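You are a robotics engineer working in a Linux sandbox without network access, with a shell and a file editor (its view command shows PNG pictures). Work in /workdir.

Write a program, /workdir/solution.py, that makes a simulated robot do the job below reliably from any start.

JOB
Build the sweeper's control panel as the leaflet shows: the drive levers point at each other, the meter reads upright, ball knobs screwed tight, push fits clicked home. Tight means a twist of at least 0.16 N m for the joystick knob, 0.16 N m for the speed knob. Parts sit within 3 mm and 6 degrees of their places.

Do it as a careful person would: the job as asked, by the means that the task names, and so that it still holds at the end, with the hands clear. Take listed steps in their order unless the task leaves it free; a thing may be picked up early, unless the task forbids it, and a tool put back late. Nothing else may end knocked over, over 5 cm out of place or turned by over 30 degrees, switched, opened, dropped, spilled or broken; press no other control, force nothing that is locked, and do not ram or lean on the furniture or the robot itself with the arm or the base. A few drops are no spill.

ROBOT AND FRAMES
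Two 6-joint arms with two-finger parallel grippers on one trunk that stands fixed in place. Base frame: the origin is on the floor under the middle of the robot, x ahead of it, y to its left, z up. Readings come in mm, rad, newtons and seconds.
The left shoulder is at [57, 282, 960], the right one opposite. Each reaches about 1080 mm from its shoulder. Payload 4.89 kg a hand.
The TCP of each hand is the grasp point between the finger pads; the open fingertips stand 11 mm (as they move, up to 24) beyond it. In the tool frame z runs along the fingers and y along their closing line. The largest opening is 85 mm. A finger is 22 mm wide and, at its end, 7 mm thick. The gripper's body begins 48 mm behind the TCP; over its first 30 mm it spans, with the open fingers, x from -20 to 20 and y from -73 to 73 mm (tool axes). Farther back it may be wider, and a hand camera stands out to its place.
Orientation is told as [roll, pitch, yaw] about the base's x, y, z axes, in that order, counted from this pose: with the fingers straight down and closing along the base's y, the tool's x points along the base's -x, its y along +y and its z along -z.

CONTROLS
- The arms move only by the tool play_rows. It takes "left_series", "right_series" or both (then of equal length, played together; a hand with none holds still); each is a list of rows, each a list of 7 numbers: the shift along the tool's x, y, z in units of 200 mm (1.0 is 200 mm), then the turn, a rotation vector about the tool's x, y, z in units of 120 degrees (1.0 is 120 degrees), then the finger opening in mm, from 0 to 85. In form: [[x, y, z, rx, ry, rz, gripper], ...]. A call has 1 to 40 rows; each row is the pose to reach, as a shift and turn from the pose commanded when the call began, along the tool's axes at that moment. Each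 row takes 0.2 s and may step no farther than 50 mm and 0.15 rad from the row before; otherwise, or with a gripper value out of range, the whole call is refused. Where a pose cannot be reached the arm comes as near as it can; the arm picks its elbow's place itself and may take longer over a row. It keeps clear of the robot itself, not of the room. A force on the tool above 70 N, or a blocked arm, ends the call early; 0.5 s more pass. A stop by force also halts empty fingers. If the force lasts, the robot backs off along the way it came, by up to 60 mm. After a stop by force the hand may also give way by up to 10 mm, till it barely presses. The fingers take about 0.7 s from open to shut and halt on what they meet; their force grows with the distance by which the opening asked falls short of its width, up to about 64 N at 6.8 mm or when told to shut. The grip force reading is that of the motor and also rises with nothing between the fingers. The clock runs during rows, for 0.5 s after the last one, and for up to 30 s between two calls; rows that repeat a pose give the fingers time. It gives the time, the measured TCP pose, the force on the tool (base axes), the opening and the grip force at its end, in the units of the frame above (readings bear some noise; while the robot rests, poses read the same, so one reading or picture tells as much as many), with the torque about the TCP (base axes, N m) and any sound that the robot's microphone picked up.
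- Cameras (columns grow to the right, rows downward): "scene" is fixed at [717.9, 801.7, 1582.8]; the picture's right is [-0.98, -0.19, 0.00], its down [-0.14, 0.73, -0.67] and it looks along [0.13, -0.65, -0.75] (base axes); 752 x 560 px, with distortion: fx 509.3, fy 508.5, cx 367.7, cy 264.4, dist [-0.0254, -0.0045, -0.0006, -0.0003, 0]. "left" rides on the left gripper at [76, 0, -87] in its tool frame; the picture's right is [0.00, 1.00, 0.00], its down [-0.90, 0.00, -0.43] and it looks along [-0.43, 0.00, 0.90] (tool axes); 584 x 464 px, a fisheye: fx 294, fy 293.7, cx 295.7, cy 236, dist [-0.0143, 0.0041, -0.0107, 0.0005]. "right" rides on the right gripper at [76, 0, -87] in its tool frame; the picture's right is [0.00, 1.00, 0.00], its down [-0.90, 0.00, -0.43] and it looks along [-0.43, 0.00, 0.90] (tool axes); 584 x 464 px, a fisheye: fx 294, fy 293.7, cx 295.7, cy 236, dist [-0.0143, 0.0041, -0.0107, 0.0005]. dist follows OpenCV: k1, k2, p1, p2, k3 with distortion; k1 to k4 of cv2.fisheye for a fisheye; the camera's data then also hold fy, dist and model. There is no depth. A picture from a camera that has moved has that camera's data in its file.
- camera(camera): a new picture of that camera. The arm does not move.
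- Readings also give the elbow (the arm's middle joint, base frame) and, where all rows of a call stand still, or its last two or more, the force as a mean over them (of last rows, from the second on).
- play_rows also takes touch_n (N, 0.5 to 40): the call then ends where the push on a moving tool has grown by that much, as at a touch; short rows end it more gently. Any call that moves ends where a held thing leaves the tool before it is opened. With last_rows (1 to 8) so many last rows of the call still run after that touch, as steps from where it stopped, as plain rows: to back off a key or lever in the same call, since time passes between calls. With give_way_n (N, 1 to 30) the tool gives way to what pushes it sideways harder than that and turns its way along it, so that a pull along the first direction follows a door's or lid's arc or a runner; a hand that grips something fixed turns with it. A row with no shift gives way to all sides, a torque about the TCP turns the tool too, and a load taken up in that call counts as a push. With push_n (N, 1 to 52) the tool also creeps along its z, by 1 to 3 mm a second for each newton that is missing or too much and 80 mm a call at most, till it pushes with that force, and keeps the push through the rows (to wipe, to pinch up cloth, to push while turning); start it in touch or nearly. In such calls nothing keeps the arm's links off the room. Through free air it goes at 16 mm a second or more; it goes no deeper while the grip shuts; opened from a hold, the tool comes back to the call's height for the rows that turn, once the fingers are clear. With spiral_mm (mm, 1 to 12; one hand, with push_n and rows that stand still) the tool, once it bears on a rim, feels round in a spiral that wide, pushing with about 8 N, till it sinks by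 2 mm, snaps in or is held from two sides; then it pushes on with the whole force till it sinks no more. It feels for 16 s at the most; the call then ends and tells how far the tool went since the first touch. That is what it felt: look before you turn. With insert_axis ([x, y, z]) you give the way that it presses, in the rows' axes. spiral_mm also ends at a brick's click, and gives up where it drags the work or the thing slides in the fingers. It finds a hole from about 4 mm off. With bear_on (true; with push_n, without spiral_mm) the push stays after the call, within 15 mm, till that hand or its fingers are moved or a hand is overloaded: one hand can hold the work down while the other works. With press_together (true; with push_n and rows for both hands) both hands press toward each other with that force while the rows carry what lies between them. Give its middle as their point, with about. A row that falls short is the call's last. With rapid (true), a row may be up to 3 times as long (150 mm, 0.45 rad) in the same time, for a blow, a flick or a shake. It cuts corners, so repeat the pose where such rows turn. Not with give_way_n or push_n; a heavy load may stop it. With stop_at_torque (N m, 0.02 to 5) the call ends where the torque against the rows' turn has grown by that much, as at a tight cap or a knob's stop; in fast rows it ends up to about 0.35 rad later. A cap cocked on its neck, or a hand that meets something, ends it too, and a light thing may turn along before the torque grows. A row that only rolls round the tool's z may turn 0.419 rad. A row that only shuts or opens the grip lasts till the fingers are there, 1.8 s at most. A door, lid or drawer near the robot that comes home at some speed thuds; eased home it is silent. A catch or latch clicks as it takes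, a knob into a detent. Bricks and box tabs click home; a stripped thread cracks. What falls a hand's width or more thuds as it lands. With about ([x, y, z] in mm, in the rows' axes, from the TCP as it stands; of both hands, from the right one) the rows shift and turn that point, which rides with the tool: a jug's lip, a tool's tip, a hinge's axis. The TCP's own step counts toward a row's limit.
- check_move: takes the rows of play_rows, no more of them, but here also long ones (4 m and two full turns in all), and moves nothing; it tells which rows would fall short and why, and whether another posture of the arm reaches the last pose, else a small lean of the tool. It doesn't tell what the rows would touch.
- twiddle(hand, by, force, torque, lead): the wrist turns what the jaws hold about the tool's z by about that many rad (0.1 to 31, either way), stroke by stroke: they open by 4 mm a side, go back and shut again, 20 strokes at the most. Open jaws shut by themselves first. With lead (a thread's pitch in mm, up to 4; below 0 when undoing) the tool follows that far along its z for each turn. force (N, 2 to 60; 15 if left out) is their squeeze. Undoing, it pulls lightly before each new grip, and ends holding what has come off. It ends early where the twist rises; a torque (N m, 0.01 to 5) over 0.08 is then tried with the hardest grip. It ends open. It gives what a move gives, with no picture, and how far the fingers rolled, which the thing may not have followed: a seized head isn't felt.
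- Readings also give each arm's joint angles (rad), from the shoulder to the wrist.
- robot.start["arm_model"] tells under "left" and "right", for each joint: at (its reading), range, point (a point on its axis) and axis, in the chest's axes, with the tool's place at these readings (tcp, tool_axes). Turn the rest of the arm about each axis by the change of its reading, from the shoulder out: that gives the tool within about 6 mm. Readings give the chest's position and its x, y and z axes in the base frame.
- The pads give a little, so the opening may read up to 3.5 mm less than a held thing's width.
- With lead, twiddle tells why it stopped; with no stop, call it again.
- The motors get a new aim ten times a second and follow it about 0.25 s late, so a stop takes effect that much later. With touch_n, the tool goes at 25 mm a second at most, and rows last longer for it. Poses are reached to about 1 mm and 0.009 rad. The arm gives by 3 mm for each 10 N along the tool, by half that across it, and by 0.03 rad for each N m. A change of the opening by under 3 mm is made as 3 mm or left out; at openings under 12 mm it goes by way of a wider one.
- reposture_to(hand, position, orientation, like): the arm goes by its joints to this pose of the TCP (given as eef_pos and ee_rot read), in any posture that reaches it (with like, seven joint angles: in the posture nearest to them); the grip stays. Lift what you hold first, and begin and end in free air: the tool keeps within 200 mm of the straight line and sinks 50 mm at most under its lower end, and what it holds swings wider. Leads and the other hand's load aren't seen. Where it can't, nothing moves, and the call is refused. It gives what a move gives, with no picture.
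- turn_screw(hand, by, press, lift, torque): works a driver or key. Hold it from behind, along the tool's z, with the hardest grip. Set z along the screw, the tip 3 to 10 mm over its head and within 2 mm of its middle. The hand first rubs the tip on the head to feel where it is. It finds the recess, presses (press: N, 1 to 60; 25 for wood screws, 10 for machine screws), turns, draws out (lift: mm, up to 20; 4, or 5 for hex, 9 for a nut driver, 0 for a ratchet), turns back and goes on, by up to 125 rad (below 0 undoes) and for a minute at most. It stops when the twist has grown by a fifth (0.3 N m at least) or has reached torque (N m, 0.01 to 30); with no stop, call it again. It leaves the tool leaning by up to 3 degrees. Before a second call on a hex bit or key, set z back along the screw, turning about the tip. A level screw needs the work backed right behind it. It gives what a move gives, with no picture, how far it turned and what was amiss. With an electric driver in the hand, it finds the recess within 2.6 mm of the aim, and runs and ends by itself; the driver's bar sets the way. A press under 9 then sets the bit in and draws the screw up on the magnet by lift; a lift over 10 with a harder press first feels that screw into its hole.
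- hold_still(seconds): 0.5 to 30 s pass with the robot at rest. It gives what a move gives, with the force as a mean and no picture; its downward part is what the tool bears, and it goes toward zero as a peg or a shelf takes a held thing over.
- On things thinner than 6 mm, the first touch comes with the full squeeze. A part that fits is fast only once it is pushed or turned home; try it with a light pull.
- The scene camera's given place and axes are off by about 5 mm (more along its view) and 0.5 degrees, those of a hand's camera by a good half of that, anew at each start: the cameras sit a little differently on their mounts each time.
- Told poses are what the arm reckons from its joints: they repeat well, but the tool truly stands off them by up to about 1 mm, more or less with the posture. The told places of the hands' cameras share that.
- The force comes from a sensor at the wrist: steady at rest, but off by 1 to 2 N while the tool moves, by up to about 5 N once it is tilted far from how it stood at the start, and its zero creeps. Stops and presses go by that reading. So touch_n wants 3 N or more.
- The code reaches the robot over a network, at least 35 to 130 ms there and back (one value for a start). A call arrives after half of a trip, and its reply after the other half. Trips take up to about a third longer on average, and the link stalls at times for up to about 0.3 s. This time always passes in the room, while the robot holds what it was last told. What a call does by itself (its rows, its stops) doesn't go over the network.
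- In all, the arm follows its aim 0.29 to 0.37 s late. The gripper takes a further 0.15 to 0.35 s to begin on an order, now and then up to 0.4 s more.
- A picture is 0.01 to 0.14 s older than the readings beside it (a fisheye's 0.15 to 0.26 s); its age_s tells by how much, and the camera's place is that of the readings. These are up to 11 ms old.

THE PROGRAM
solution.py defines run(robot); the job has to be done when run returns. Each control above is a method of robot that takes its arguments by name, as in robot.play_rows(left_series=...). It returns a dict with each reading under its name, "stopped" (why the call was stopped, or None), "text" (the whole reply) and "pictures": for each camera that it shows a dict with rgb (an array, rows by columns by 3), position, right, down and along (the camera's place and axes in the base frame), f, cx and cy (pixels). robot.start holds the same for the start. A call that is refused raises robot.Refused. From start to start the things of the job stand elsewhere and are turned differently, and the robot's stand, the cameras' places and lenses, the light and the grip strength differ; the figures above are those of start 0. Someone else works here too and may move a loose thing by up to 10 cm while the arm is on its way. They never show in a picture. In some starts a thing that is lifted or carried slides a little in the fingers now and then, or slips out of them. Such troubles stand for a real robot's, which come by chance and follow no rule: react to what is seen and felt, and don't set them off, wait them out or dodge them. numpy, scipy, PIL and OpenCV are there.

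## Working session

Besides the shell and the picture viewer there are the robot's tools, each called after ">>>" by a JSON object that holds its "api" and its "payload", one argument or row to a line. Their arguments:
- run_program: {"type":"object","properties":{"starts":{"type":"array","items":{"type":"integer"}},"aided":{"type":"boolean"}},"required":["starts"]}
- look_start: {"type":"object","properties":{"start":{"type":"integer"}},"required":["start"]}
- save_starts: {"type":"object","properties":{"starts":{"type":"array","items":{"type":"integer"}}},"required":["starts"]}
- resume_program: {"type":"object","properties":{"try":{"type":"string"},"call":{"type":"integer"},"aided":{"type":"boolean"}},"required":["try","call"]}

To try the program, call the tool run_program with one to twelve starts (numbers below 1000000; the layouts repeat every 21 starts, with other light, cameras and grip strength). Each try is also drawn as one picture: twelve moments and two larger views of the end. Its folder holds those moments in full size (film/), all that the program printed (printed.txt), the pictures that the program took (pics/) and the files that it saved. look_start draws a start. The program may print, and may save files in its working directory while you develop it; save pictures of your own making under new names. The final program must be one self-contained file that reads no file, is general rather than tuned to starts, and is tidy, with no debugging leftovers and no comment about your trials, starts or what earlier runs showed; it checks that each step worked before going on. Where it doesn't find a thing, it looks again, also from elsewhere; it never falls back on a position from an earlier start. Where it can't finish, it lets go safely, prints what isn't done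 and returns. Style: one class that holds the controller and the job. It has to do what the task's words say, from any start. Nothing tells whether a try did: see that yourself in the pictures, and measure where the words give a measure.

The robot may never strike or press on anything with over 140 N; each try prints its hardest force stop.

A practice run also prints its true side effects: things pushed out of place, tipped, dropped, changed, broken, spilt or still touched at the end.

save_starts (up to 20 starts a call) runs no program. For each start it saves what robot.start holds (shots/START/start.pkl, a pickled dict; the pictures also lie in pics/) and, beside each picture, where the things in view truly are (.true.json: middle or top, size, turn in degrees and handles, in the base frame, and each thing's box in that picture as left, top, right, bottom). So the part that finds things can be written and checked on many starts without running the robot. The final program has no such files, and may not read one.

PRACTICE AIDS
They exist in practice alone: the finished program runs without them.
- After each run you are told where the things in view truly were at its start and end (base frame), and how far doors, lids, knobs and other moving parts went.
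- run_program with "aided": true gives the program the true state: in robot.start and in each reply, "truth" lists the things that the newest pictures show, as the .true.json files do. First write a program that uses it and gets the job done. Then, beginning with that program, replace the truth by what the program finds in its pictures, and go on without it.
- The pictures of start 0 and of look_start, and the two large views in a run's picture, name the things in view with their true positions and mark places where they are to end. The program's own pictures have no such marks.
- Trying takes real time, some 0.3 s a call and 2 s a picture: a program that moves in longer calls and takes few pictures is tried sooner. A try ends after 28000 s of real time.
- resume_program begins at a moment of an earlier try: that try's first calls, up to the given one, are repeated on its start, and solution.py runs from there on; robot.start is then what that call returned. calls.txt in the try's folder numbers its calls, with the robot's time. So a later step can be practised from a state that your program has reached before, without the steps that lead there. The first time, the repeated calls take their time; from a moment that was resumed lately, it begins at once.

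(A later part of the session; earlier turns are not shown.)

```bash
cd /workdir/dev; cat src/60_seeing.py
```

```text
    # ------------------------------------------------------------ seeing

    def look(self, hand):
        picture = self.robot.camera(camera=hand)["pictures"][hand]
        return make_view(picture, self.tool(hand), self.width(hand), self.mount[hand], self.white[hand])

    def look_from(self, hand, x, y, z, yaw=0.0, pitch=0.0):
        """Takes a picture with open fingers; y and yaw are counted toward the hand's own side."""
        self.travel(hand, self.within_reach(hand, tool_at((x, y * SIDE[hand], z), yaw * SIDE[hand], pitch)), 85)
        return self.look(hand)

    def viewpoints(self, hand, point, count=3, leans=(25, 35, 45, 55), distances=(230, 290, 360)):
        """Free poses from which a hand sees a point, from sides as different as can be had."""
        things, options, chosen = self.obstacles(hand), [], []
        for heading, lean, distance in product(range(-135, 136, 15), leans, distances):
            T = gazing(point, heading, lean, distance)
            if self.reaches(hand, T, 10) and clearance(self.hand_spheres(hand, T, 85), things) > 20:
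                cost = (lean - leans[0]) / 3 + (distance - distances[0]) / 6 + abs(heading) / 40
                options.append(Record(pose=T, sight=tool_at(point, heading, lean)[:3, 2], cost=cost, heading=heading))

        def merit(option):
            apart = [np.degrees(np.arccos(min(1, option.sight @ other.sight))) for other in chosen]
            return min([*apart, 55]) - option.cost

        while options and len(chosen) < count:
            chosen.append(max(options, key=merit))
        return [option.pose for option in sorted(chosen, key=lambda option: option.heading)]

    def look_round(self, hand, point, **options):
        """Takes pictures of a point from several sides."""
        self.take_turn(hand)
        views = []
        for T in self.viewpoints(hand, point, **options):
            self.travel(hand, T, 85)
            views.append(self.look(hand))
        return views

    def find_panel(self, hand):
        """Finds the panel and, by turning over it, how the hand's camera sits."""
        for x, y, z in (830, 150, 950), (760, 60, 1020), (860, 250, 1020):
            views = [self.look_from(hand, x, y, z)]
            rough = spot_panel(views[0])
            self.white[hand] = panel_colour(views[0], rough)
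            balance(views[0], self.white[hand])
            if fit_mount(views, rough)[0].support > 0.6:
                self.panel[hand] = rough
                break
        else:
            raise Trouble("the panel is not to be seen")
        x, y = carry(rough, (-SIDE[hand] * 80, -10, 0))[:2] * (1, SIDE[hand])
        views += [self.look_from(hand, x - 20, y + 70, 950, -100), self.look_from(hand, x - 20, y + 70, 950, 90),
                  self.look_from(hand, x, y, 865)]
        fit, self.mount[hand] = fit_mount(views, rough)
        self.panel[hand] = fit.pose
        return views

    def blinds(self, hand, views, part, T=None):
        """For each view what could be taken for a part, or hide it at a pose; without one, wherever it lies."""
        things = [(PANEL_STEMS, self.panel[hand]), (PANEL_TOP, self.panel[hand]), *self.known_parts([part])]
        colours = {*part.kind.body.colours}
        colours |= {mark for mark, colour in (("hole", "black"), ("label", "white")) if colour in colours}

        def counts(view, piece, X):
            if piece.colour in (*colours, "hole", "label", "grey") or T is None:
                return piece.colour in colours or piece.colour not in ("hole", "label", "grey")
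            eye, middle = carry(inverse(X), [view.pose[:3, 3], carry(T, part.kind.body.middle)])
            return np.linalg.norm(piece.points - eye, axis=1).min() < np.linalg.norm(middle - eye)

        return [hidden_by(view, things, partial(counts, view)) for view in views]

    def known_parts(self, but=()):
        """The parts whose poses are known, as (shape, pose) pairs."""
        return [(part.kind.body, self.pose_now(part)) for part in self.parts
                if part.state != "lost" and not any(part is other for other in but)]

    def pose_now(self, part):
        return self.tool(part.hand) @ part.in_hand if part.state == "held" else part.pose

    def middle_of(self, part):
        return carry(self.pose_now(part), part.kind.body.middle)

    @staticmethod
    def sightings(views, kind, low, high, count=4):
        """Where parts of a kind stand on the bench between two corners, each with its merit."""
        body, found = sunk(kind.body, kind.hidden), []
        yaws = np.radians(np.arange(-180, 0, 15)) if kind.fold and kind.name != "lock" else [-np.pi / 2]
        for rough in candidates(views, body, BENCH_Z + kind.foot, kind.level, yaws, low, high, count):
            fit = fit_pose(views, body, rough, freedoms(4, 4, tip=3 * (kind.foot > 0), yaw=6 * (len(yaws) > 1)))
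            merit = fit.support * min(1, fit.seen / 25) * min(1, 0.45 + agreement(views, body, fit.pose))
            found.append(Record(kind=kind, pose=fit.pose, merit=merit))
        return found

    @staticmethod
    def spot_rack(hand, views, members):
        """The pose of the rack on a hand's side, or None, by the (kind, pose) pairs that stand in it."""
        low, high = np.sort([(600, SIDE[hand] * -60), (1350, SIDE[hand] * 800)], axis=0)
        first, yaws = members[0][0], np.radians(np.arange(-135, -44, 3))
        whole = sunk(group([(kind.body, T) for kind, T in members]), 42)
        alike = group([(kind.body, T) for kind, T in members if kind is first])
        fits = [fit_pose(views, whole, rough, freedoms(6, 6, yaw=3), (12, 6, 3, 2), spacing=6.0)
                for rough in candidates(views, alike, BENCH_Z, first.level + first.foot, yaws, low, high, 4)]
        best = max(fits, key=lambda fit: fit.support * fit.seen, default=None)
        return None if best is None or best.support < 0.45 else best.pose

    def find_rack(self, hand, views):
        """Enters the rack on a hand's side and what stands in it; tells whether the pictures show it."""
        pose = self.spot_rack(hand, views, RACKS[hand].members)
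        if pose is not None:
            self.fixtures[hand] = RACKS[hand].body, pose
            self.parts += [new_part(kind, pose @ T, hand) for kind, T in RACKS[hand].members]
        return pose is not None

    def follow_rack(self, hand):
        """Looks whether a rack has been moved, and if so enters that for all that stands in it."""
        body, before = self.fixtures[hand]
        own = [part for part in self.parts if part.rack == hand]
        inside = [part for part in own if in_slot(part)]
        views = self.look_round(hand, np.mean([self.middle_of(part) for part in inside], axis=0), **WIDE_LOOKS)
        views = [altered(view, blind=hidden_by(view, self.known_parts(inside))) for view in views]
        members = [(part.kind, inverse(before) @ part.pose) for part in inside]
        now = self.spot_rack(hand, views, members) if views else None
        if now is None or max(gap(before, now)) < 4:
            return False
        self.fixtures[hand], move = (body, now), now @ inverse(before)
        for part in own:
            part.slot = move @ part.slot
        for part in inside:
            part.pose, part.state = move @ part.pose, "ready"
        return True

    def missing(self):
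        """The kinds of loose parts that have not been found, once for each part."""
        names = [step.kind.name for step in LEAFLET]
        for part in self.parts:
            names.remove(part.kind.name)
        return [KINDS[name] for name in names if name not in ("lever", "rest", "bar")]

    def find_loose(self, views):
        """Enters the missing parts that these pictures show; views has a list of them for each hand."""
        kinds, found = {kind.name: kind for kind in self.missing()}.values(), []
        for hand, some in views.items():
            things = [(PANEL_BOX, self.panel[hand]), *self.known_parts()]
            masked = [altered(view, blind=hidden_by(view, things)) for view in some]
            low, high = np.sort([(580, SIDE[hand] * -100), (1150, SIDE[hand] * 720)], axis=0)
            found += [sighting for kind in kinds for sighting in self.sightings(masked, kind, low, high)]
        for sighting in sorted(found, key=lambda sighting: -sighting.merit):
            taken = any(gap(sighting.pose, part.pose)[0] < 22 for part in self.parts)
            if sighting.merit > 0.45 and not taken and any(kind is sighting.kind for kind in self.missing()):
                self.parts.append(new_part(sighting.kind, sighting.pose))
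                self.note_block(self.parts[-1])

    def note_block(self, part):
        """A key that stands upright on the bench stands in its block."""
        if part.kind.name == "key" and tilt_of(part.pose) < 12 and part.pose[2, 3] < BENCH_Z + 12:
            self.fixtures["key"] = KEY_BLOCK, upright(*part.pose[:2, 3], BENCH_Z, yaw_of(part.pose))
            part.slot = part.pose

    def survey(self):
        """Finds the panel, the racks and the loose parts."""
        views = {}
        for hand in HANDS:
            self.take_turn(hand)
            views[hand] = self.find_panel(hand)[:1]
            for spots in RACK_LOOKS[hand]:
                views[hand] += [self.look_from(hand, *spot) for spot in spots]
                if self.find_rack(hand, views[hand]):
                    break
            views[hand] = views[hand][1:] + [self.look_from(hand, *spot) for spot in BENCH_LOOKS[hand]]
        self.find_loose(views)
        for kind in self.missing():
            self.parts.append(new_part(kind, upright(*SEARCH_SPOTS[0])))
            self.parts[-1].state = "lost"

    def find_lying(self, hand, views, part, step, point, reach):
        """The best fit of a part that may lie in any way within reach of a point, also in its slot or its place."""
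        kind, panel, boxes = part.kind, self.panel[hand], self.boxes(hand)
        body = among(shining(kind.body), boxes)
        ground = relief(boxes, [(*carry(panel, (x, y, 0))[:2], radius) for x, y, radius in HOLES])
        rate_points, rate_poses = rater(views, self.blinds(hand, views, part), body, boxes, ground)
        low, high = np.maximum(point[:2] - reach, BENCH_CORNERS[0]), np.minimum(point[:2] + reach, BENCH_CORNERS[1])
        guesses = [(T, freedoms(1, 1, 4, 3, 4), 1.1) for T in [part.slot] * (kind.hidden > 0) + [
            shifted(T, UP * rise) for T in spun(panel @ step.place, 8 if kind.name == "meter" else 1)
            for rise in (0, step.depth / 2)] if gap(T, frame(point))[0] < reach + 100]
        for poses in (poses for seed in range(3 if kind.large else 1)
                      for poses in search(body, rate_points, rate_poses, ground, low, high, seed)):
            guesses += [(T, freedoms(3, 3, 3, 8, 8), 1.0) for T in poses]
            guesses += [(resting_near(carry(poses[0], body.middle), lie, rate_poses, relief(boxes)),
                         freedoms(3, 3, 0.3, 1, 8), 1.2) for lie in lies(body)[:1 if kind.ball else None]]
        fits, reaches = [], (16, 12, 8) * kind.large + (6, 4, 3, 2)
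        for T, freedom, odds in guesses:
            blinds = self.blinds(hand, views, part, T)
            fit = fit_pose(views, body, T, freedom, reaches, blinds, spacing=3 + 3 * kind.large)
            colour = agreement(views, body, fit.pose, blinds)
            fit.merit = odds * fit.support * (0.3 + 0.7 * colour) * min(1, fit.seen / (35 + 0.45 * body.size))
            afloat = clearance(as_spheres(carry(fit.pose, body.skin)), self.obstacles(hand, part)) > 9
            if afloat or not (kind.large or NEAR_X[0] < carry(fit.pose, body.middle)[0] < NEAR_X[1]):
                fit.merit /= 2
            fits.append(fit)
        return max(fits, key=lambda fit: fit.merit)

    def seek(self, part, step):
        """Looks for a part where it was last, and then all over the bench."""
        kind, best, last = part.kind, Record(merit=0.0), self.middle_of(part)
        if part.rack and in_slot(part) and self.follow_rack(part.rack):
            return
        last[2] = min(last[2], PANEL_Z)
        for point in [last, *sorted(np.array(SEARCH_SPOTS, float), key=lambda spot: np.linalg.norm(spot - last))]:
            hand = self.hands_for(point)[0]
            views = self.look_round(hand, point)
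            if len(views) < 2:
                continue
            fit = self.find_lying(hand, views, part, step, point, 160 + kind.body.size / 2)
            if fit.merit > 0.15 and (fit.merit < 0.6 or not kind.large):
                point = carry(fit.pose, kind.body.middle)
                hand, part.pose, part.state = self.hands_for(point)[0], fit.pose, "unsure"
                views = self.look_round(hand, point, **({} if kind.large else CLOSE_LOOKS)) or views
                fit = self.find_lying(hand, views, part, step, point, 15 + kind.body.size / 2)
            if kind.ball:
                fit.pose = turned_to_hole(views, kind, carry(fit.pose, UP * kind.level))
            best = max(best, fit, key=lambda found: found.merit)
            if best.merit > (0.55 if kind.large else 0.38):
                break
        if best.merit < 0.2:
            part.state, part.setbacks = "lost", part.setbacks + TRIES // 2
            raise Trouble("it is not to be found")
        if kind.name == "seal" and tilt_of(best.pose) > 120:
            best.pose = best.pose @ frame(UP * kind.body.high[2], FINGERS_DOWN)
        part.pose, part.state = best.pose, "ready"
        self.note_block(part)

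    def measure(self, hand, part, views):
        """Fits a part whose pose is roughly known to the pictures."""
        kind, standing = part.kind, tilt_of(part.pose) < 12
        body = among(kind.body if standing else shining(kind.body), self.boxes(hand))
        blinds = self.blinds(hand, views, part, part.pose)
        freedom = freedoms(3, 3, tip=2 * (kind.foot > 0 and standing), yaw=4 * (kind.fold > 0 or not standing))
        pivot = carry(part.pose, (0, 0, kind.hidden) if standing else kind.body.middle)
        fit = fit_pose(views, body, part.pose, freedom, (10, 5, 3, 2), blinds, pivot)
        if kind.name == "meter" and standing:
            fit = fit_pose(views, body, turned_to_mark(views[-1], fit.pose), freedom, (5, 3, 2), blinds, pivot)
        if kind.name == "lock" and standing:
            fit.pose = turned_to_slot(views[-1], fit.pose)
        fit.agreement = agreement(views, body, fit.pose, blinds)
        return fit

    def measure_in_hand(self, hand, views):
        """Fits the held part to pictures; it may have slid in the fingers or turned between them."""
        part, R = self.held[hand], self.tool(hand)[:3, :3]
        T = self.pose_now(part)
        pivot, blinds = carry(T, part.hold.point), self.blinds(hand, views, part, T)
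        spin = T[:3, 0] if part.kind.name in ("rest", "bar") else T[:3, 2] * 2 * (part.kind.fold > 0)

        def guess(slid, tipped, shifts, turns, reach, doubt):
            freedom = np.block([[R * shifts, np.zeros((3, 4))], [np.zeros((3, 3)), R * turns, spin[:, None]]])
            start = nudged(T, np.r_[-slid * (UP - R[:, 1] * R[2, 1]), tipped * R[:, 1]], pivot)
            found = fit_pose(views, part.kind.body, start, freedom, (reach, reach // 2, 3, 2), blinds, pivot)
            found.merit, found.moved = found.support - doubt * (1 if found.seen > 25 else 9), doubt > 0
            return found

        firm, loose = ((1.5, 0.7, 1.0), (0.5, 1.0, 0.5), 10), ((4, 0.5, 4), (0.5, 8, 0.5), 20)
        fits = [guess(0, 0, *firm, 0), guess(4.5, 0, *firm, 0.12), guess(9, 0, *firm, 0.18), guess(0, 0, *loose, 0.3)]
        if len(views) > 1:
            fits += [guess(slid, tipped, (4, 1, 4), (2, 6, 2), 10, 0.01)
                     for slid, tipped in product((0, 8, 16), range(-24, 25, 8))]
        fit = max(fits, key=lambda found: found.merit)
        if part.kind.name == "lock" and R[:, 2] @ T[:3, 2] < -0.9:
            fit.pose = turned_to_slot(views[0], fit.pose)
        return fit

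    def side_views(self, hand):
        """A picture of what a hand holds, taken by the other hand if that has room for it."""
        other, point = OTHER[hand], self.middle_of(self.held[hand])
        mine = self.hand_spheres(hand, self.tool(hand), self.width(hand))
        for lean, heading, distance in product((60, 50), (50, 65, 80), (360, 430)):
            T = gazing(point, SIDE[hand] * heading, lean, distance)
            spheres = self.hand_spheres(other, T, 85)
            apart = np.linalg.norm(spheres[:, None, :3] - mine[:, :3], axis=2) - spheres[:, 3:] - mine[:, 3]
            if self.reaches(other, T, 10) and apart.min() > 70 and clearance(spheres, self.obstacles(other)) > 20:
                self.travel(other, T, 85)
                view = self.look(other)
                self.park(other)
                view.pose = self.panel[hand] @ inverse(self.panel[other]) @ view.pose
                for hull in gripper_hulls(self.width(hand)):
                    draw_hull(view.blind, view, carry(self.tool(hand), hull))
                view.blind = cv2.dilate(view.blind, np.ones((5, 5), np.uint8))
                return [view]
        return []

    def measure_panel(self, hand, view, near):
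        """Fits the panel to a picture; the result is at its best near the given point."""
        blind = hidden_by(view, [(PANEL_STEMS, self.panel[hand]), *self.known_parts()])
        return fit_pose([view], PANEL_TOP, self.panel[hand], freedoms(1.5, 1.5, yaw=0.3), (5, 3, 2), [blind], near, 4.0)

    def drift(self, hand, view, near):
        """The small move that takes a place on the panel to where a picture shows it."""
        fit = self.measure_panel(hand, view, near)
        if fit.support < 0.35 and fit.seen > 40 and self.panel_state == "known":
            self.panel_state = "unsure"
            raise Trouble("the panel is not where it was")
        return fit.pose @ inverse(self.panel[hand]) if fit.support > 0.4 else np.eye(4)

    def follow_panel(self):
        """Looks whether the panel has been moved, and if so enters that for all that is fitted to it."""
        hand, self.panel_state = HANDS[0], "searched"
        before, fitted, fits = self.panel[hand], [part for part in self.parts if part.state == "fitted"], []
        views = self.look_round(hand, before[:3, 3], **WIDE_LOOKS)
        for rough in [before, *map(spot_panel, views)]:
            things = [(PANEL_STEMS, rough), *((part.kind.body, rough @ inverse(before) @ part.pose) for part in fitted)]
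            fits.append(fit_pose(views, PANEL_TOP, rough, freedoms(8, 8, yaw=2), (10, 6, 3, 2),
                                 [hidden_by(view, things) for view in views], spacing=5.0))
        best = max(fits, key=lambda fit: fit.support)
        if best.support > 0.5:
            move = best.pose @ inverse(before)
            self.panel = {side: move @ T for side, T in self.panel.items()}
            for part in fitted:
                part.pose = move @ part.pose
```

```bash
cd /workdir/dev; cat src/30_models.py
```

```text
# ---------------------------------------------------------------- the things of the job

# For each colour the least and the most of its tints, and their slack.
COLOURS = {name: np.array(bounds, np.float32) for name, bounds in dict(
    black=((-4, -0.025, -0.025), (-1.05, 0.025, 0.025), (0.3, 0.04, 0.04)),
    bore=((-4, -0.03, -0.03), (-2.3, 0.03, 0.03), (0.3, 0.05, 0.05)),
    hole=((-4, -0.02, -0.02), (-0.7, 0.04, 0.04), (0.3, 0.05, 0.05)),
    slot=((-4, -0.02, -0.02), (-0.7, 0.04, 0.04), (0.3, 0.05, 0.05)),
    grey=((-0.3, -0.01, -0.01), (0.3, 0.01, 0.01), (0.4, 0.025, 0.025)),
    label=((0.3, -0.01, -0.01), (0.9, 0.01, 0.01), (0.15, 0.03, 0.03)),
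    steel=((-0.8, -0.01, -0.01), (-0.25, 0.015, 0.02), (0.2, 0.03, 0.03)),
    metal=((-0.8, -0.015, -0.015), (0.9, 0.02, 0.028), (0.3, 0.022, 0.022)),
    slate=((-0.75, -0.025, -0.035), (-0.2, 0, -0.008), (0.25, 0.02, 0.02)),
    shade=((-1.6, -0.025, -0.035), (-0.2, 0.02, 0.02), (0.25, 0.02, 0.02)),
    white=((-0.1, -0.012, -0.012), (0.8, 0.015, 0.015), (0.3, 0.025, 0.025)),
    display=((0.1, -0.05, -0.01), (1.0, 0, 0.03), (0.3, 0.03, 0.03)),
    green=((-1.5, -0.6, 0.02), (0.6, -0.1, 0.4), (0.4, 0.04, 0.06)),
    blue=((-1.5, -0.25, -0.5), (0.4, 0, -0.09), (0.4, 0.06, 0.04)),
    red=((-1.8, 0.22, -0.08), (0.3, 0.8, 0.04), (0.4, 0.06, 0.04)),
    orange=((-1.4, 0.18, 0.09), (0.4, 0.45, 0.26), (0.4, 0.05, 0.03)),
    yellow=((-1.2, 0, 0.19), (0.6, 0.13, 0.55), (0.4, 0.05, 0.05)),
    brass=((-0.9, 0.025, 0.08), (-0.25, 0.06, 0.19), (0.4, 0.025, 0.03)),
    wood=((-0.9, 0.045, 0.045), (0.4, 0.11, 0.13), (0.4, 0.025, 0.025))).items()}
UNSEEN = ("mirror",)
FAINT = ("metal", "white", "slate", "shade", "display", "brass")

SHAPES = dict(
    light=shape(block("black", 22, 38, 0, 22), block("black", 26.2, 44, 22, 31.2),
                block("green", 18.8, 34.4, 31.2, 35.3)),
    meter=shape(drum("black", 25.8, 0, 24), drum("black", 29.1, 24, 33.2), block("display", 38.6, 22.2, 33.2, 33.5),
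                block("red", 8, 4, 33.2, 33.4, (0, 22))),
    horn=shape(drum("black", 10.7, 0, 18), drum("mirror", 14, 18, 27), drum("blue", 10.4, 27, 31.2)),
    lock=shape(drum("mirror", 11.8, 0, 22), drum("mirror", 15.5, 22, 30.8), drum("metal", 15.5, 30.8, 31),
               block("slot", 7.6, 2.6, 31, 31.1)),
    outlet=shape(drum("black", 13.8, 0, 8), drum("mirror", 13.9, 8, 22), drum("black", 17.2, 22, 30),
                 drum("bore", 10.6, 30, 30.1)),
    key=shape(block("brass", 7.2, 2, 0, 15.5), cushion("orange", 23.7, 7.6, 15.5, 41.5, 1.8)),
    cover=shape(drum("shade", 9.5, 0, 9), drum("slate", 15, 9, 19)),
    boot=shape(lathe("black", (0, 26.9), (7.2, 26.9), (11, 19)), lathe("black", (11, 19), (16.3, 22.8), (20, 14.5)),
               lathe("black", (20, 14.5), (24.8, 17.8), (29.5, 11)), lathe("black", (29.5, 11), (37.6, 8.6))),
    seal=shape(*square_ring("black", 41.8, 57.6, 7.3, 9.3, 0, 10.5)),
    speed=shape(ball("white", 14.7, 12.5)),
    joystick=shape(ball("black", 16.8, 15.2)),
    brake=shape(block("red", 25, 16, 0, 20), cushion("red", 45, 16.5, 20, 34.2, 2.5)),
    broom=shape(drum("yellow", 10, 0, 14), drum("yellow", 15.7, 14, 23.5)),
    lever=shape(block("mirror", 16, 16, 0, 39.5),
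                *tube([(0, 39.5, 0, 10.3), *bend(32.4, 89.8, 32.4, 10.3, 0), (130, 122.2, 90, 10.3)]),
                lathe("black", (134, 7.4), (143, 13.2), (150.5, 14.9), (158.5, 13.2), (166.4, 7.4), at=(115, 0))),
    rest=shape(*hoop(104, 99.7, 31.2, 9.4)),
    bar=shape(*hoop(270, 118.7, 30.8, 10.3)))

HOLES = [(-240, 75, 26.4), (-170, 85, 11.3), (100, 85, 11.3), (-170, -85, 11.3), (100, -85, 11.3), (148, -85, 10),
         (252, -85, 10), (-105, -42, 14.4), (-35, -42, 12.4), (35, -42, 11.4)]
PANEL_TOP = shape(block("grey", 570, 240, -40, 0), block("label", 160, 40, 0, 0.05, (-35, 45)),
                  block("hole", 23.4, 39, 0, 0.05, (-245, -5)),
                  *[drum("hole", r, 0, 0.05, (x, y)) for x, y, r in HOLES])
PANEL_BOX = shape(PANEL_TOP.solids[0])
PANEL_STEMS = shape(*[block("steel", 26, 38.5, 0, 5, (x, 0)) for x in (-170, 100)],
                    lathe("steel", (0, 13), (3, 13), (8, 6), at=(200, -10)), drum("steel", 5, 8, 84, (200, -10)),
                    drum("steel", 4, 84, 98, (200, -10)), drum("steel", 3.8, 0, 38, (165, 85)),
                    drum("steel", 3, 38, 52, (165, 85)), drum("steel", 3.2, 0, 30, (240, 85)),
                    block("steel", 14, 3.5, 0, 44, (-245, -90)))


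def holds(point, widths, depth, floor=-np.inf, pitches=(0, 4, 8, 12, 16, 20), rolls=(0,), cost=0.0):
    """Ways to grip a part at a point, as tool poses in its frame.

    widths tells the part's width for each yaw of the tool. The fingertips go up to depth beyond the point, but
    not below the floor.
    """
    found = []
    for (yaw, width), pitch, roll in product(widths.items(), {*pitches, *(-p for p in pitches)}, rolls):
        lean = np.radians(pitch)
        beyond = min(depth, (point[2] - floor - 11 * abs(np.sin(lean))) / np.cos(lean))
        if beyond > 1.5:
            found.append(Record(pose=backed(tool_at(point, yaw, pitch, roll), fingertip(width) - beyond), width=width,
                                point=point, cost=cost + abs(pitch) * (1 if pitch > 0 else 1.3) + abs(roll) / 3))
    return found


def all_round(width):
    return dict.fromkeys(range(0, 360, 15), width)


def both_ways(width, yaw=0):
    return {yaw: width, yaw + 180: width}


def thumbs(point, openings):
    """Ways to press on a part with the fingertips; openings tells their opening for each yaw of the tool."""
    return [Record(pose=backed(tool_at(point, yaw, pitch), fingertip(opening)), width=opening, cost=abs(pitch))
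            for (yaw, opening), pitch in product(openings.items(), (0, 4, -4, 8, -8, 12, -12, 18, -18, 25, -25))]


def flats(z, length, width):
    """Where a block can be pinched, as point, width, and a direction along (True) or across which the fingers close."""
    return [((0, 0, z), length, (1, 0, 0), True), ((0, 0, z), width, (0, 1, 0), True)]


def rounds(*levels):
    """The same for pairs of height and diameter of a round part."""
    return [((0, 0, z), width, (0, 0, 1), False) for z, width in levels]


def endwise(height):
    """The same for a part's two ends."""
    return [((0, 0, height / 2), height, (0, 0, 1), True)]


def globe(x, z, width):
    return [((x, 0, z), width, (0, 0, 0), False)]


PINCHES = dict(
    light=flats(26.6, 26.2, 44) + flats(11, 22, 38) + endwise(35.3),
    meter=rounds((28.6, 58), (12, 51.6)) + endwise(33.2),
    horn=rounds((22.5, 28), (9, 21.4)) + endwise(31.2),
    lock=rounds((26.5, 31), (11, 23.6)) + endwise(31),
    outlet=rounds((26, 34), (11, 27.6)) + endwise(30),
    key=flats(31, 23.7, 7.6) + [((0, y, 29), 23.7, (1, 0, 0), True) for y in (-1.9, 1.9)] + endwise(41.5),
    cover=rounds((14, 30), (2.5, 19)) + endwise(19),
    boot=rounds((4, 54), (16, 45), (25, 35)) + endwise(37.6),
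    seal=flats(5, 41.8, 57.6) + endwise(10.5),
    speed=globe(0, 12.5, 29),
    joystick=globe(0, 15.2, 34),
    brake=flats(27, 45, 16) + flats(10, 25, 16) + endwise(34.2),
    broom=rounds((19, 31), (5, 20)) + endwise(23.5),
    lever=rounds((84, 20), (68, 20), (51, 20)) + flats(25, 16, 16) + globe(115, 150.5, 30)
    + [((x, 0, 122.2), 20, (1, 0, 0), False) for x in (45, 65, 85)],
    rest=[((0, 0, 99.7), 18, (1, 0, 0), False)]
    + [((x, 0, z), 18, (0, 0, 1), False) for x in (-52, 52) for z in (58, 38, 16)],
    bar=[((x, 0, 118.7), 20, (1, 0, 0), False) for x in (0, -30, 30, -60, 60, -90, 90)]
    + [((x, 0, z), 20, (0, 0, 1), False) for x in (-135, 135) for z in (70, 42)])


def new_kind(name, level, grips, presses=(), fold=0, foot=0.0, hidden=0.0):
    """A kind of part.

    level is the height of its outline as seen from above, fold in how many ways it fits (0 for any), foot how
    high over the bench it is supplied, and hidden how much of it is then out of sight.
    """
    return Record(name=name, body=SHAPES[name], level=level, holds=grips, pinches=PINCHES[name], presses=presses,
                  fold=fold, foot=foot, hidden=hidden, soft=name == "boot", large=name in ("lever", "rest", "bar"),
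                  ball=name in ("speed", "joystick"), topples=name in ("key", "lever"))


STEEP = (0, 5, 10, 15, 20, 25, 30, 35, 40, 45)
ROLLED = dict(pitches=(0, 10, 20), rolls=range(-70, 71, 5))
KINDS = {kind.name: kind for kind in [
    new_kind("light", 33,
             holds((0, 0, 30), both_ways(26, 90), 9, 23.3) + holds((0, 0, 30), both_ways(44), 9, 23.3, cost=3),
             thumbs((0, 0, 35.3), both_ways(0, 90) | both_ways(0)), fold=2),
    new_kind("meter", 33, holds((0, 0, 32), all_round(58), 10, 25.5), thumbs((0, 0, 33.2), all_round(40)), fold=1),
    new_kind("horn", 31, holds((0, 0, 26), all_round(28), 9, 19.3), thumbs((0, 0, 31.2), all_round(0))),
    new_kind("lock", 31, holds((0, 0, 30), all_round(31), 9, 23.5), thumbs((0, 0, 31), all_round(12)), fold=2),
    new_kind("outlet", 28, holds((0, 0, 29), all_round(34), 9, 23.5), thumbs((0, 0, 30), all_round(20))),
    new_kind("key", 32, holds((0, 0, 31), both_ways(7.6), 12, 18, STEEP), thumbs((0, 0, 41.5), both_ways(0, 90)),
             fold=2, foot=4, hidden=15),
    new_kind("cover", 17, holds((0, 0, 18), all_round(30), 9, 10.3), thumbs((0, 0, 19), all_round(12))),
    new_kind("boot", 10, holds((0, 0, 4.5), all_round(54), 6, 1.5, (0, 4))),
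    new_kind("seal", 8, [hold for x in (-17.2, 17.2) for hold in holds((x, 0, 9), both_ways(7.3, 90), 9, 3, (0, 4, 8))],
             fold=2),
    new_kind("speed", 12.5, holds((0, 0, 12.5), all_round(29), 8, 1.5, (0, 2, 4, 6, 8, 12))),
    new_kind("joystick", 15, holds((0, 0, 15), all_round(34), 9, 1.5, (0, 2, 4, 6, 8, 12))),
    new_kind("brake", 30,
             holds((0, 0, 27), both_ways(16), 12, 5, STEEP)
             + holds((0, 0, 27), both_ways(45, 90), 9, 5, STEEP, cost=12),
             thumbs((0, 0, 34.2), both_ways(14, 90)), fold=2),
    new_kind("broom", 21, holds((0, 0, 19), all_round(31), 10, 3, STEEP[:6]), thumbs((0, 0, 23.5), all_round(12))),
    new_kind("lever", 120,
             holds((0, 0, 84), all_round(20), 14, 40, STEEP + (55, 65))
             + holds((1, 0, 98), both_ways(20), 16, 40, STEEP, (-10, 0, 10), cost=4)
             + holds((6, 0, 109), both_ways(20), 16, 40, STEEP, (-20, -10, 0, 10, 20), cost=10),
             fold=1, foot=2.3, hidden=38),
    new_kind("rest", 97, holds((0, 0, 99.7), both_ways(18), 16, **ROLLED), thumbs((0, 0, 109), both_ways(14, 90)),
             fold=2, foot=6, hidden=35),
    new_kind("bar", 118,
             [hold for x, depth in product((0, -25, 25, -50, 50, -75, 75), (16, 10))
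              for hold in holds((x, 0, 118.7), both_ways(20), depth, cost=abs(x) / 5 + 16 - depth, **ROLLED)],
             thumbs((0, 0, 129), both_ways(14, 90)), fold=2, foot=6, hidden=28)]}

# What stands in each rack, and the rack itself.
SAGGED = frame(R=turn([0, np.radians(2), 0]))
RACKS = dict(
    left=Record(members=[*((KINDS["lever"], upright(0, y, 2.3) @ SAGGED) for y in (0, 60)),
                         (KINDS["rest"], upright(70.5, 120, 6))], body=shape(block("wood", 200, 174, 0, 40, (70, 60)))),
    right=Record(members=[(KINDS["bar"], upright(0, y, 6)) for y in (0, 70)],
                 body=shape(block("wood", 320, 130, 0, 32, (0, 35)))))
KEY_BLOCK = shape(block("wood", 50, 50, 0, 18))


def place(pose, depth=0.0, free=0.0, rest=0.0, final=False, cost=0.0):
    """Where a part is to be put, for good or for the time being; see new_step."""
    return Record(pose=pose, depth=depth, free=free, rest=rest, final=final, cost=cost)


def new_part(kind, pose, rack=None):
    """A part as it is supplied; shunned lists tool poses that failed on it.

    Its state is ready, held, fitted, unsure (about there, but to be looked at again) or lost.
    """
    return Record(kind=kind, pose=pose, slot=pose, rack=rack, state="ready", step=None, shunned=[], setbacks=0)


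def in_slot(part):
    """Whether a part stands as it was supplied."""
    return part.state != "lost" and max(gap(part.pose, part.slot)) < 8


def new_step(name, kind_name, fastening, x, y, z, depth, yaw=0.0, free=0.0):
    """A part's place on the panel; depth is the way from its first touch to its seat.

    free is the end of that way, which it slides by itself, and rest how far short of its seat the hand leaves
    off lowering it.
    """
    return Record(name=name, kind=KINDS[kind_name], fastening=fastening, place=upright(x, y, z, np.radians(yaw)),
                  depth=depth, free=free, rest=free + dict(click=1.4, screw=6.5, plain=0.0)[fastening])


LEAFLET = [
    new_step("light switch", "light", "click", -245, -5, -22, 22),
    new_step("meter", "meter", "click", -240, 75, -24, 24),
    new_step("horn button", "horn", "click", 35, -42, -18, 18),
    new_step("key switch", "lock", "click", -35, -42, -22, 22),
    new_step("power outlet", "outlet", "click", -105, -42, -22, 22),
    new_step("ignition key", "key", "click", -35, -42, -6, 15),
    new_step("outlet cover", "cover", "click", -105, -42, 0, 9),
    new_step("joystick boot", "boot", "plain", 200, -10, 0, 98, free=42),
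    new_step("left seal", "seal", "plain", -170, 0, 0, 7, free=3.5),
    new_step("right seal", "seal", "plain", 100, 0, 0, 7, free=3.5),
    new_step("speed knob", "speed", "screw", 165, 85, 40, 12),
    new_step("joystick knob", "joystick", "screw", 200, -10, 86, 12),
    new_step("brake handle", "brake", "click", -245, -90, 26, 18),
    new_step("broom knob", "broom", "click", 240, 85, 18, 12),
    new_step("right drive lever", "lever", "plain", 100, 0, -31, 38, 180),
    new_step("left drive lever", "lever", "plain", -170, 0, -31, 38),
    new_step("hand rest", "rest", "click", 200, -85, -28, 28),
    new_step("back grab bar", "bar", "click", -35, 85, -27, 27),
    new_step("front grab bar", "bar", "click", -35, -85, -27, 27)]
REVIEW_AFTER = "broom knob", "front grab bar"

# Viewpoints, as x, y toward the hand's side, z, yaw and pitch.
BENCH_LOOKS = dict(left=[(740, 400, 920)], right=[(820, 500, 920), (740, 380, 920)])
RACK_LOOKS = dict(
    left=[[(980, 440, 1020, 0, 20), (850, 430, 990)], [(900, 300, 1050, 20, 25), (880, 580, 1050, -15, 25)]],
    right=[[(980, 230, 1000, 0, 30), (940, 430, 960, 0, 10)], [(900, 100, 1030, 0, 35), (900, 350, 1050, 0, 30)]])
CLOSE_LOOKS = dict(count=4, leans=(35, 45, 55, 25), distances=(170, 210, 260, 320))
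WIDE_LOOKS = dict(leans=(20, 30, 40), distances=(330, 390, 450))
SEARCH_SPOTS = [*product((710, 940), (-520, -260, 0, 260, 520), [775]), (1130, -420, 775), (1050, 620, 775)]
FREE_SPOTS = list(product((680, 740, 800, 860), range(-520, 521, 40), [BENCH_Z]))
```

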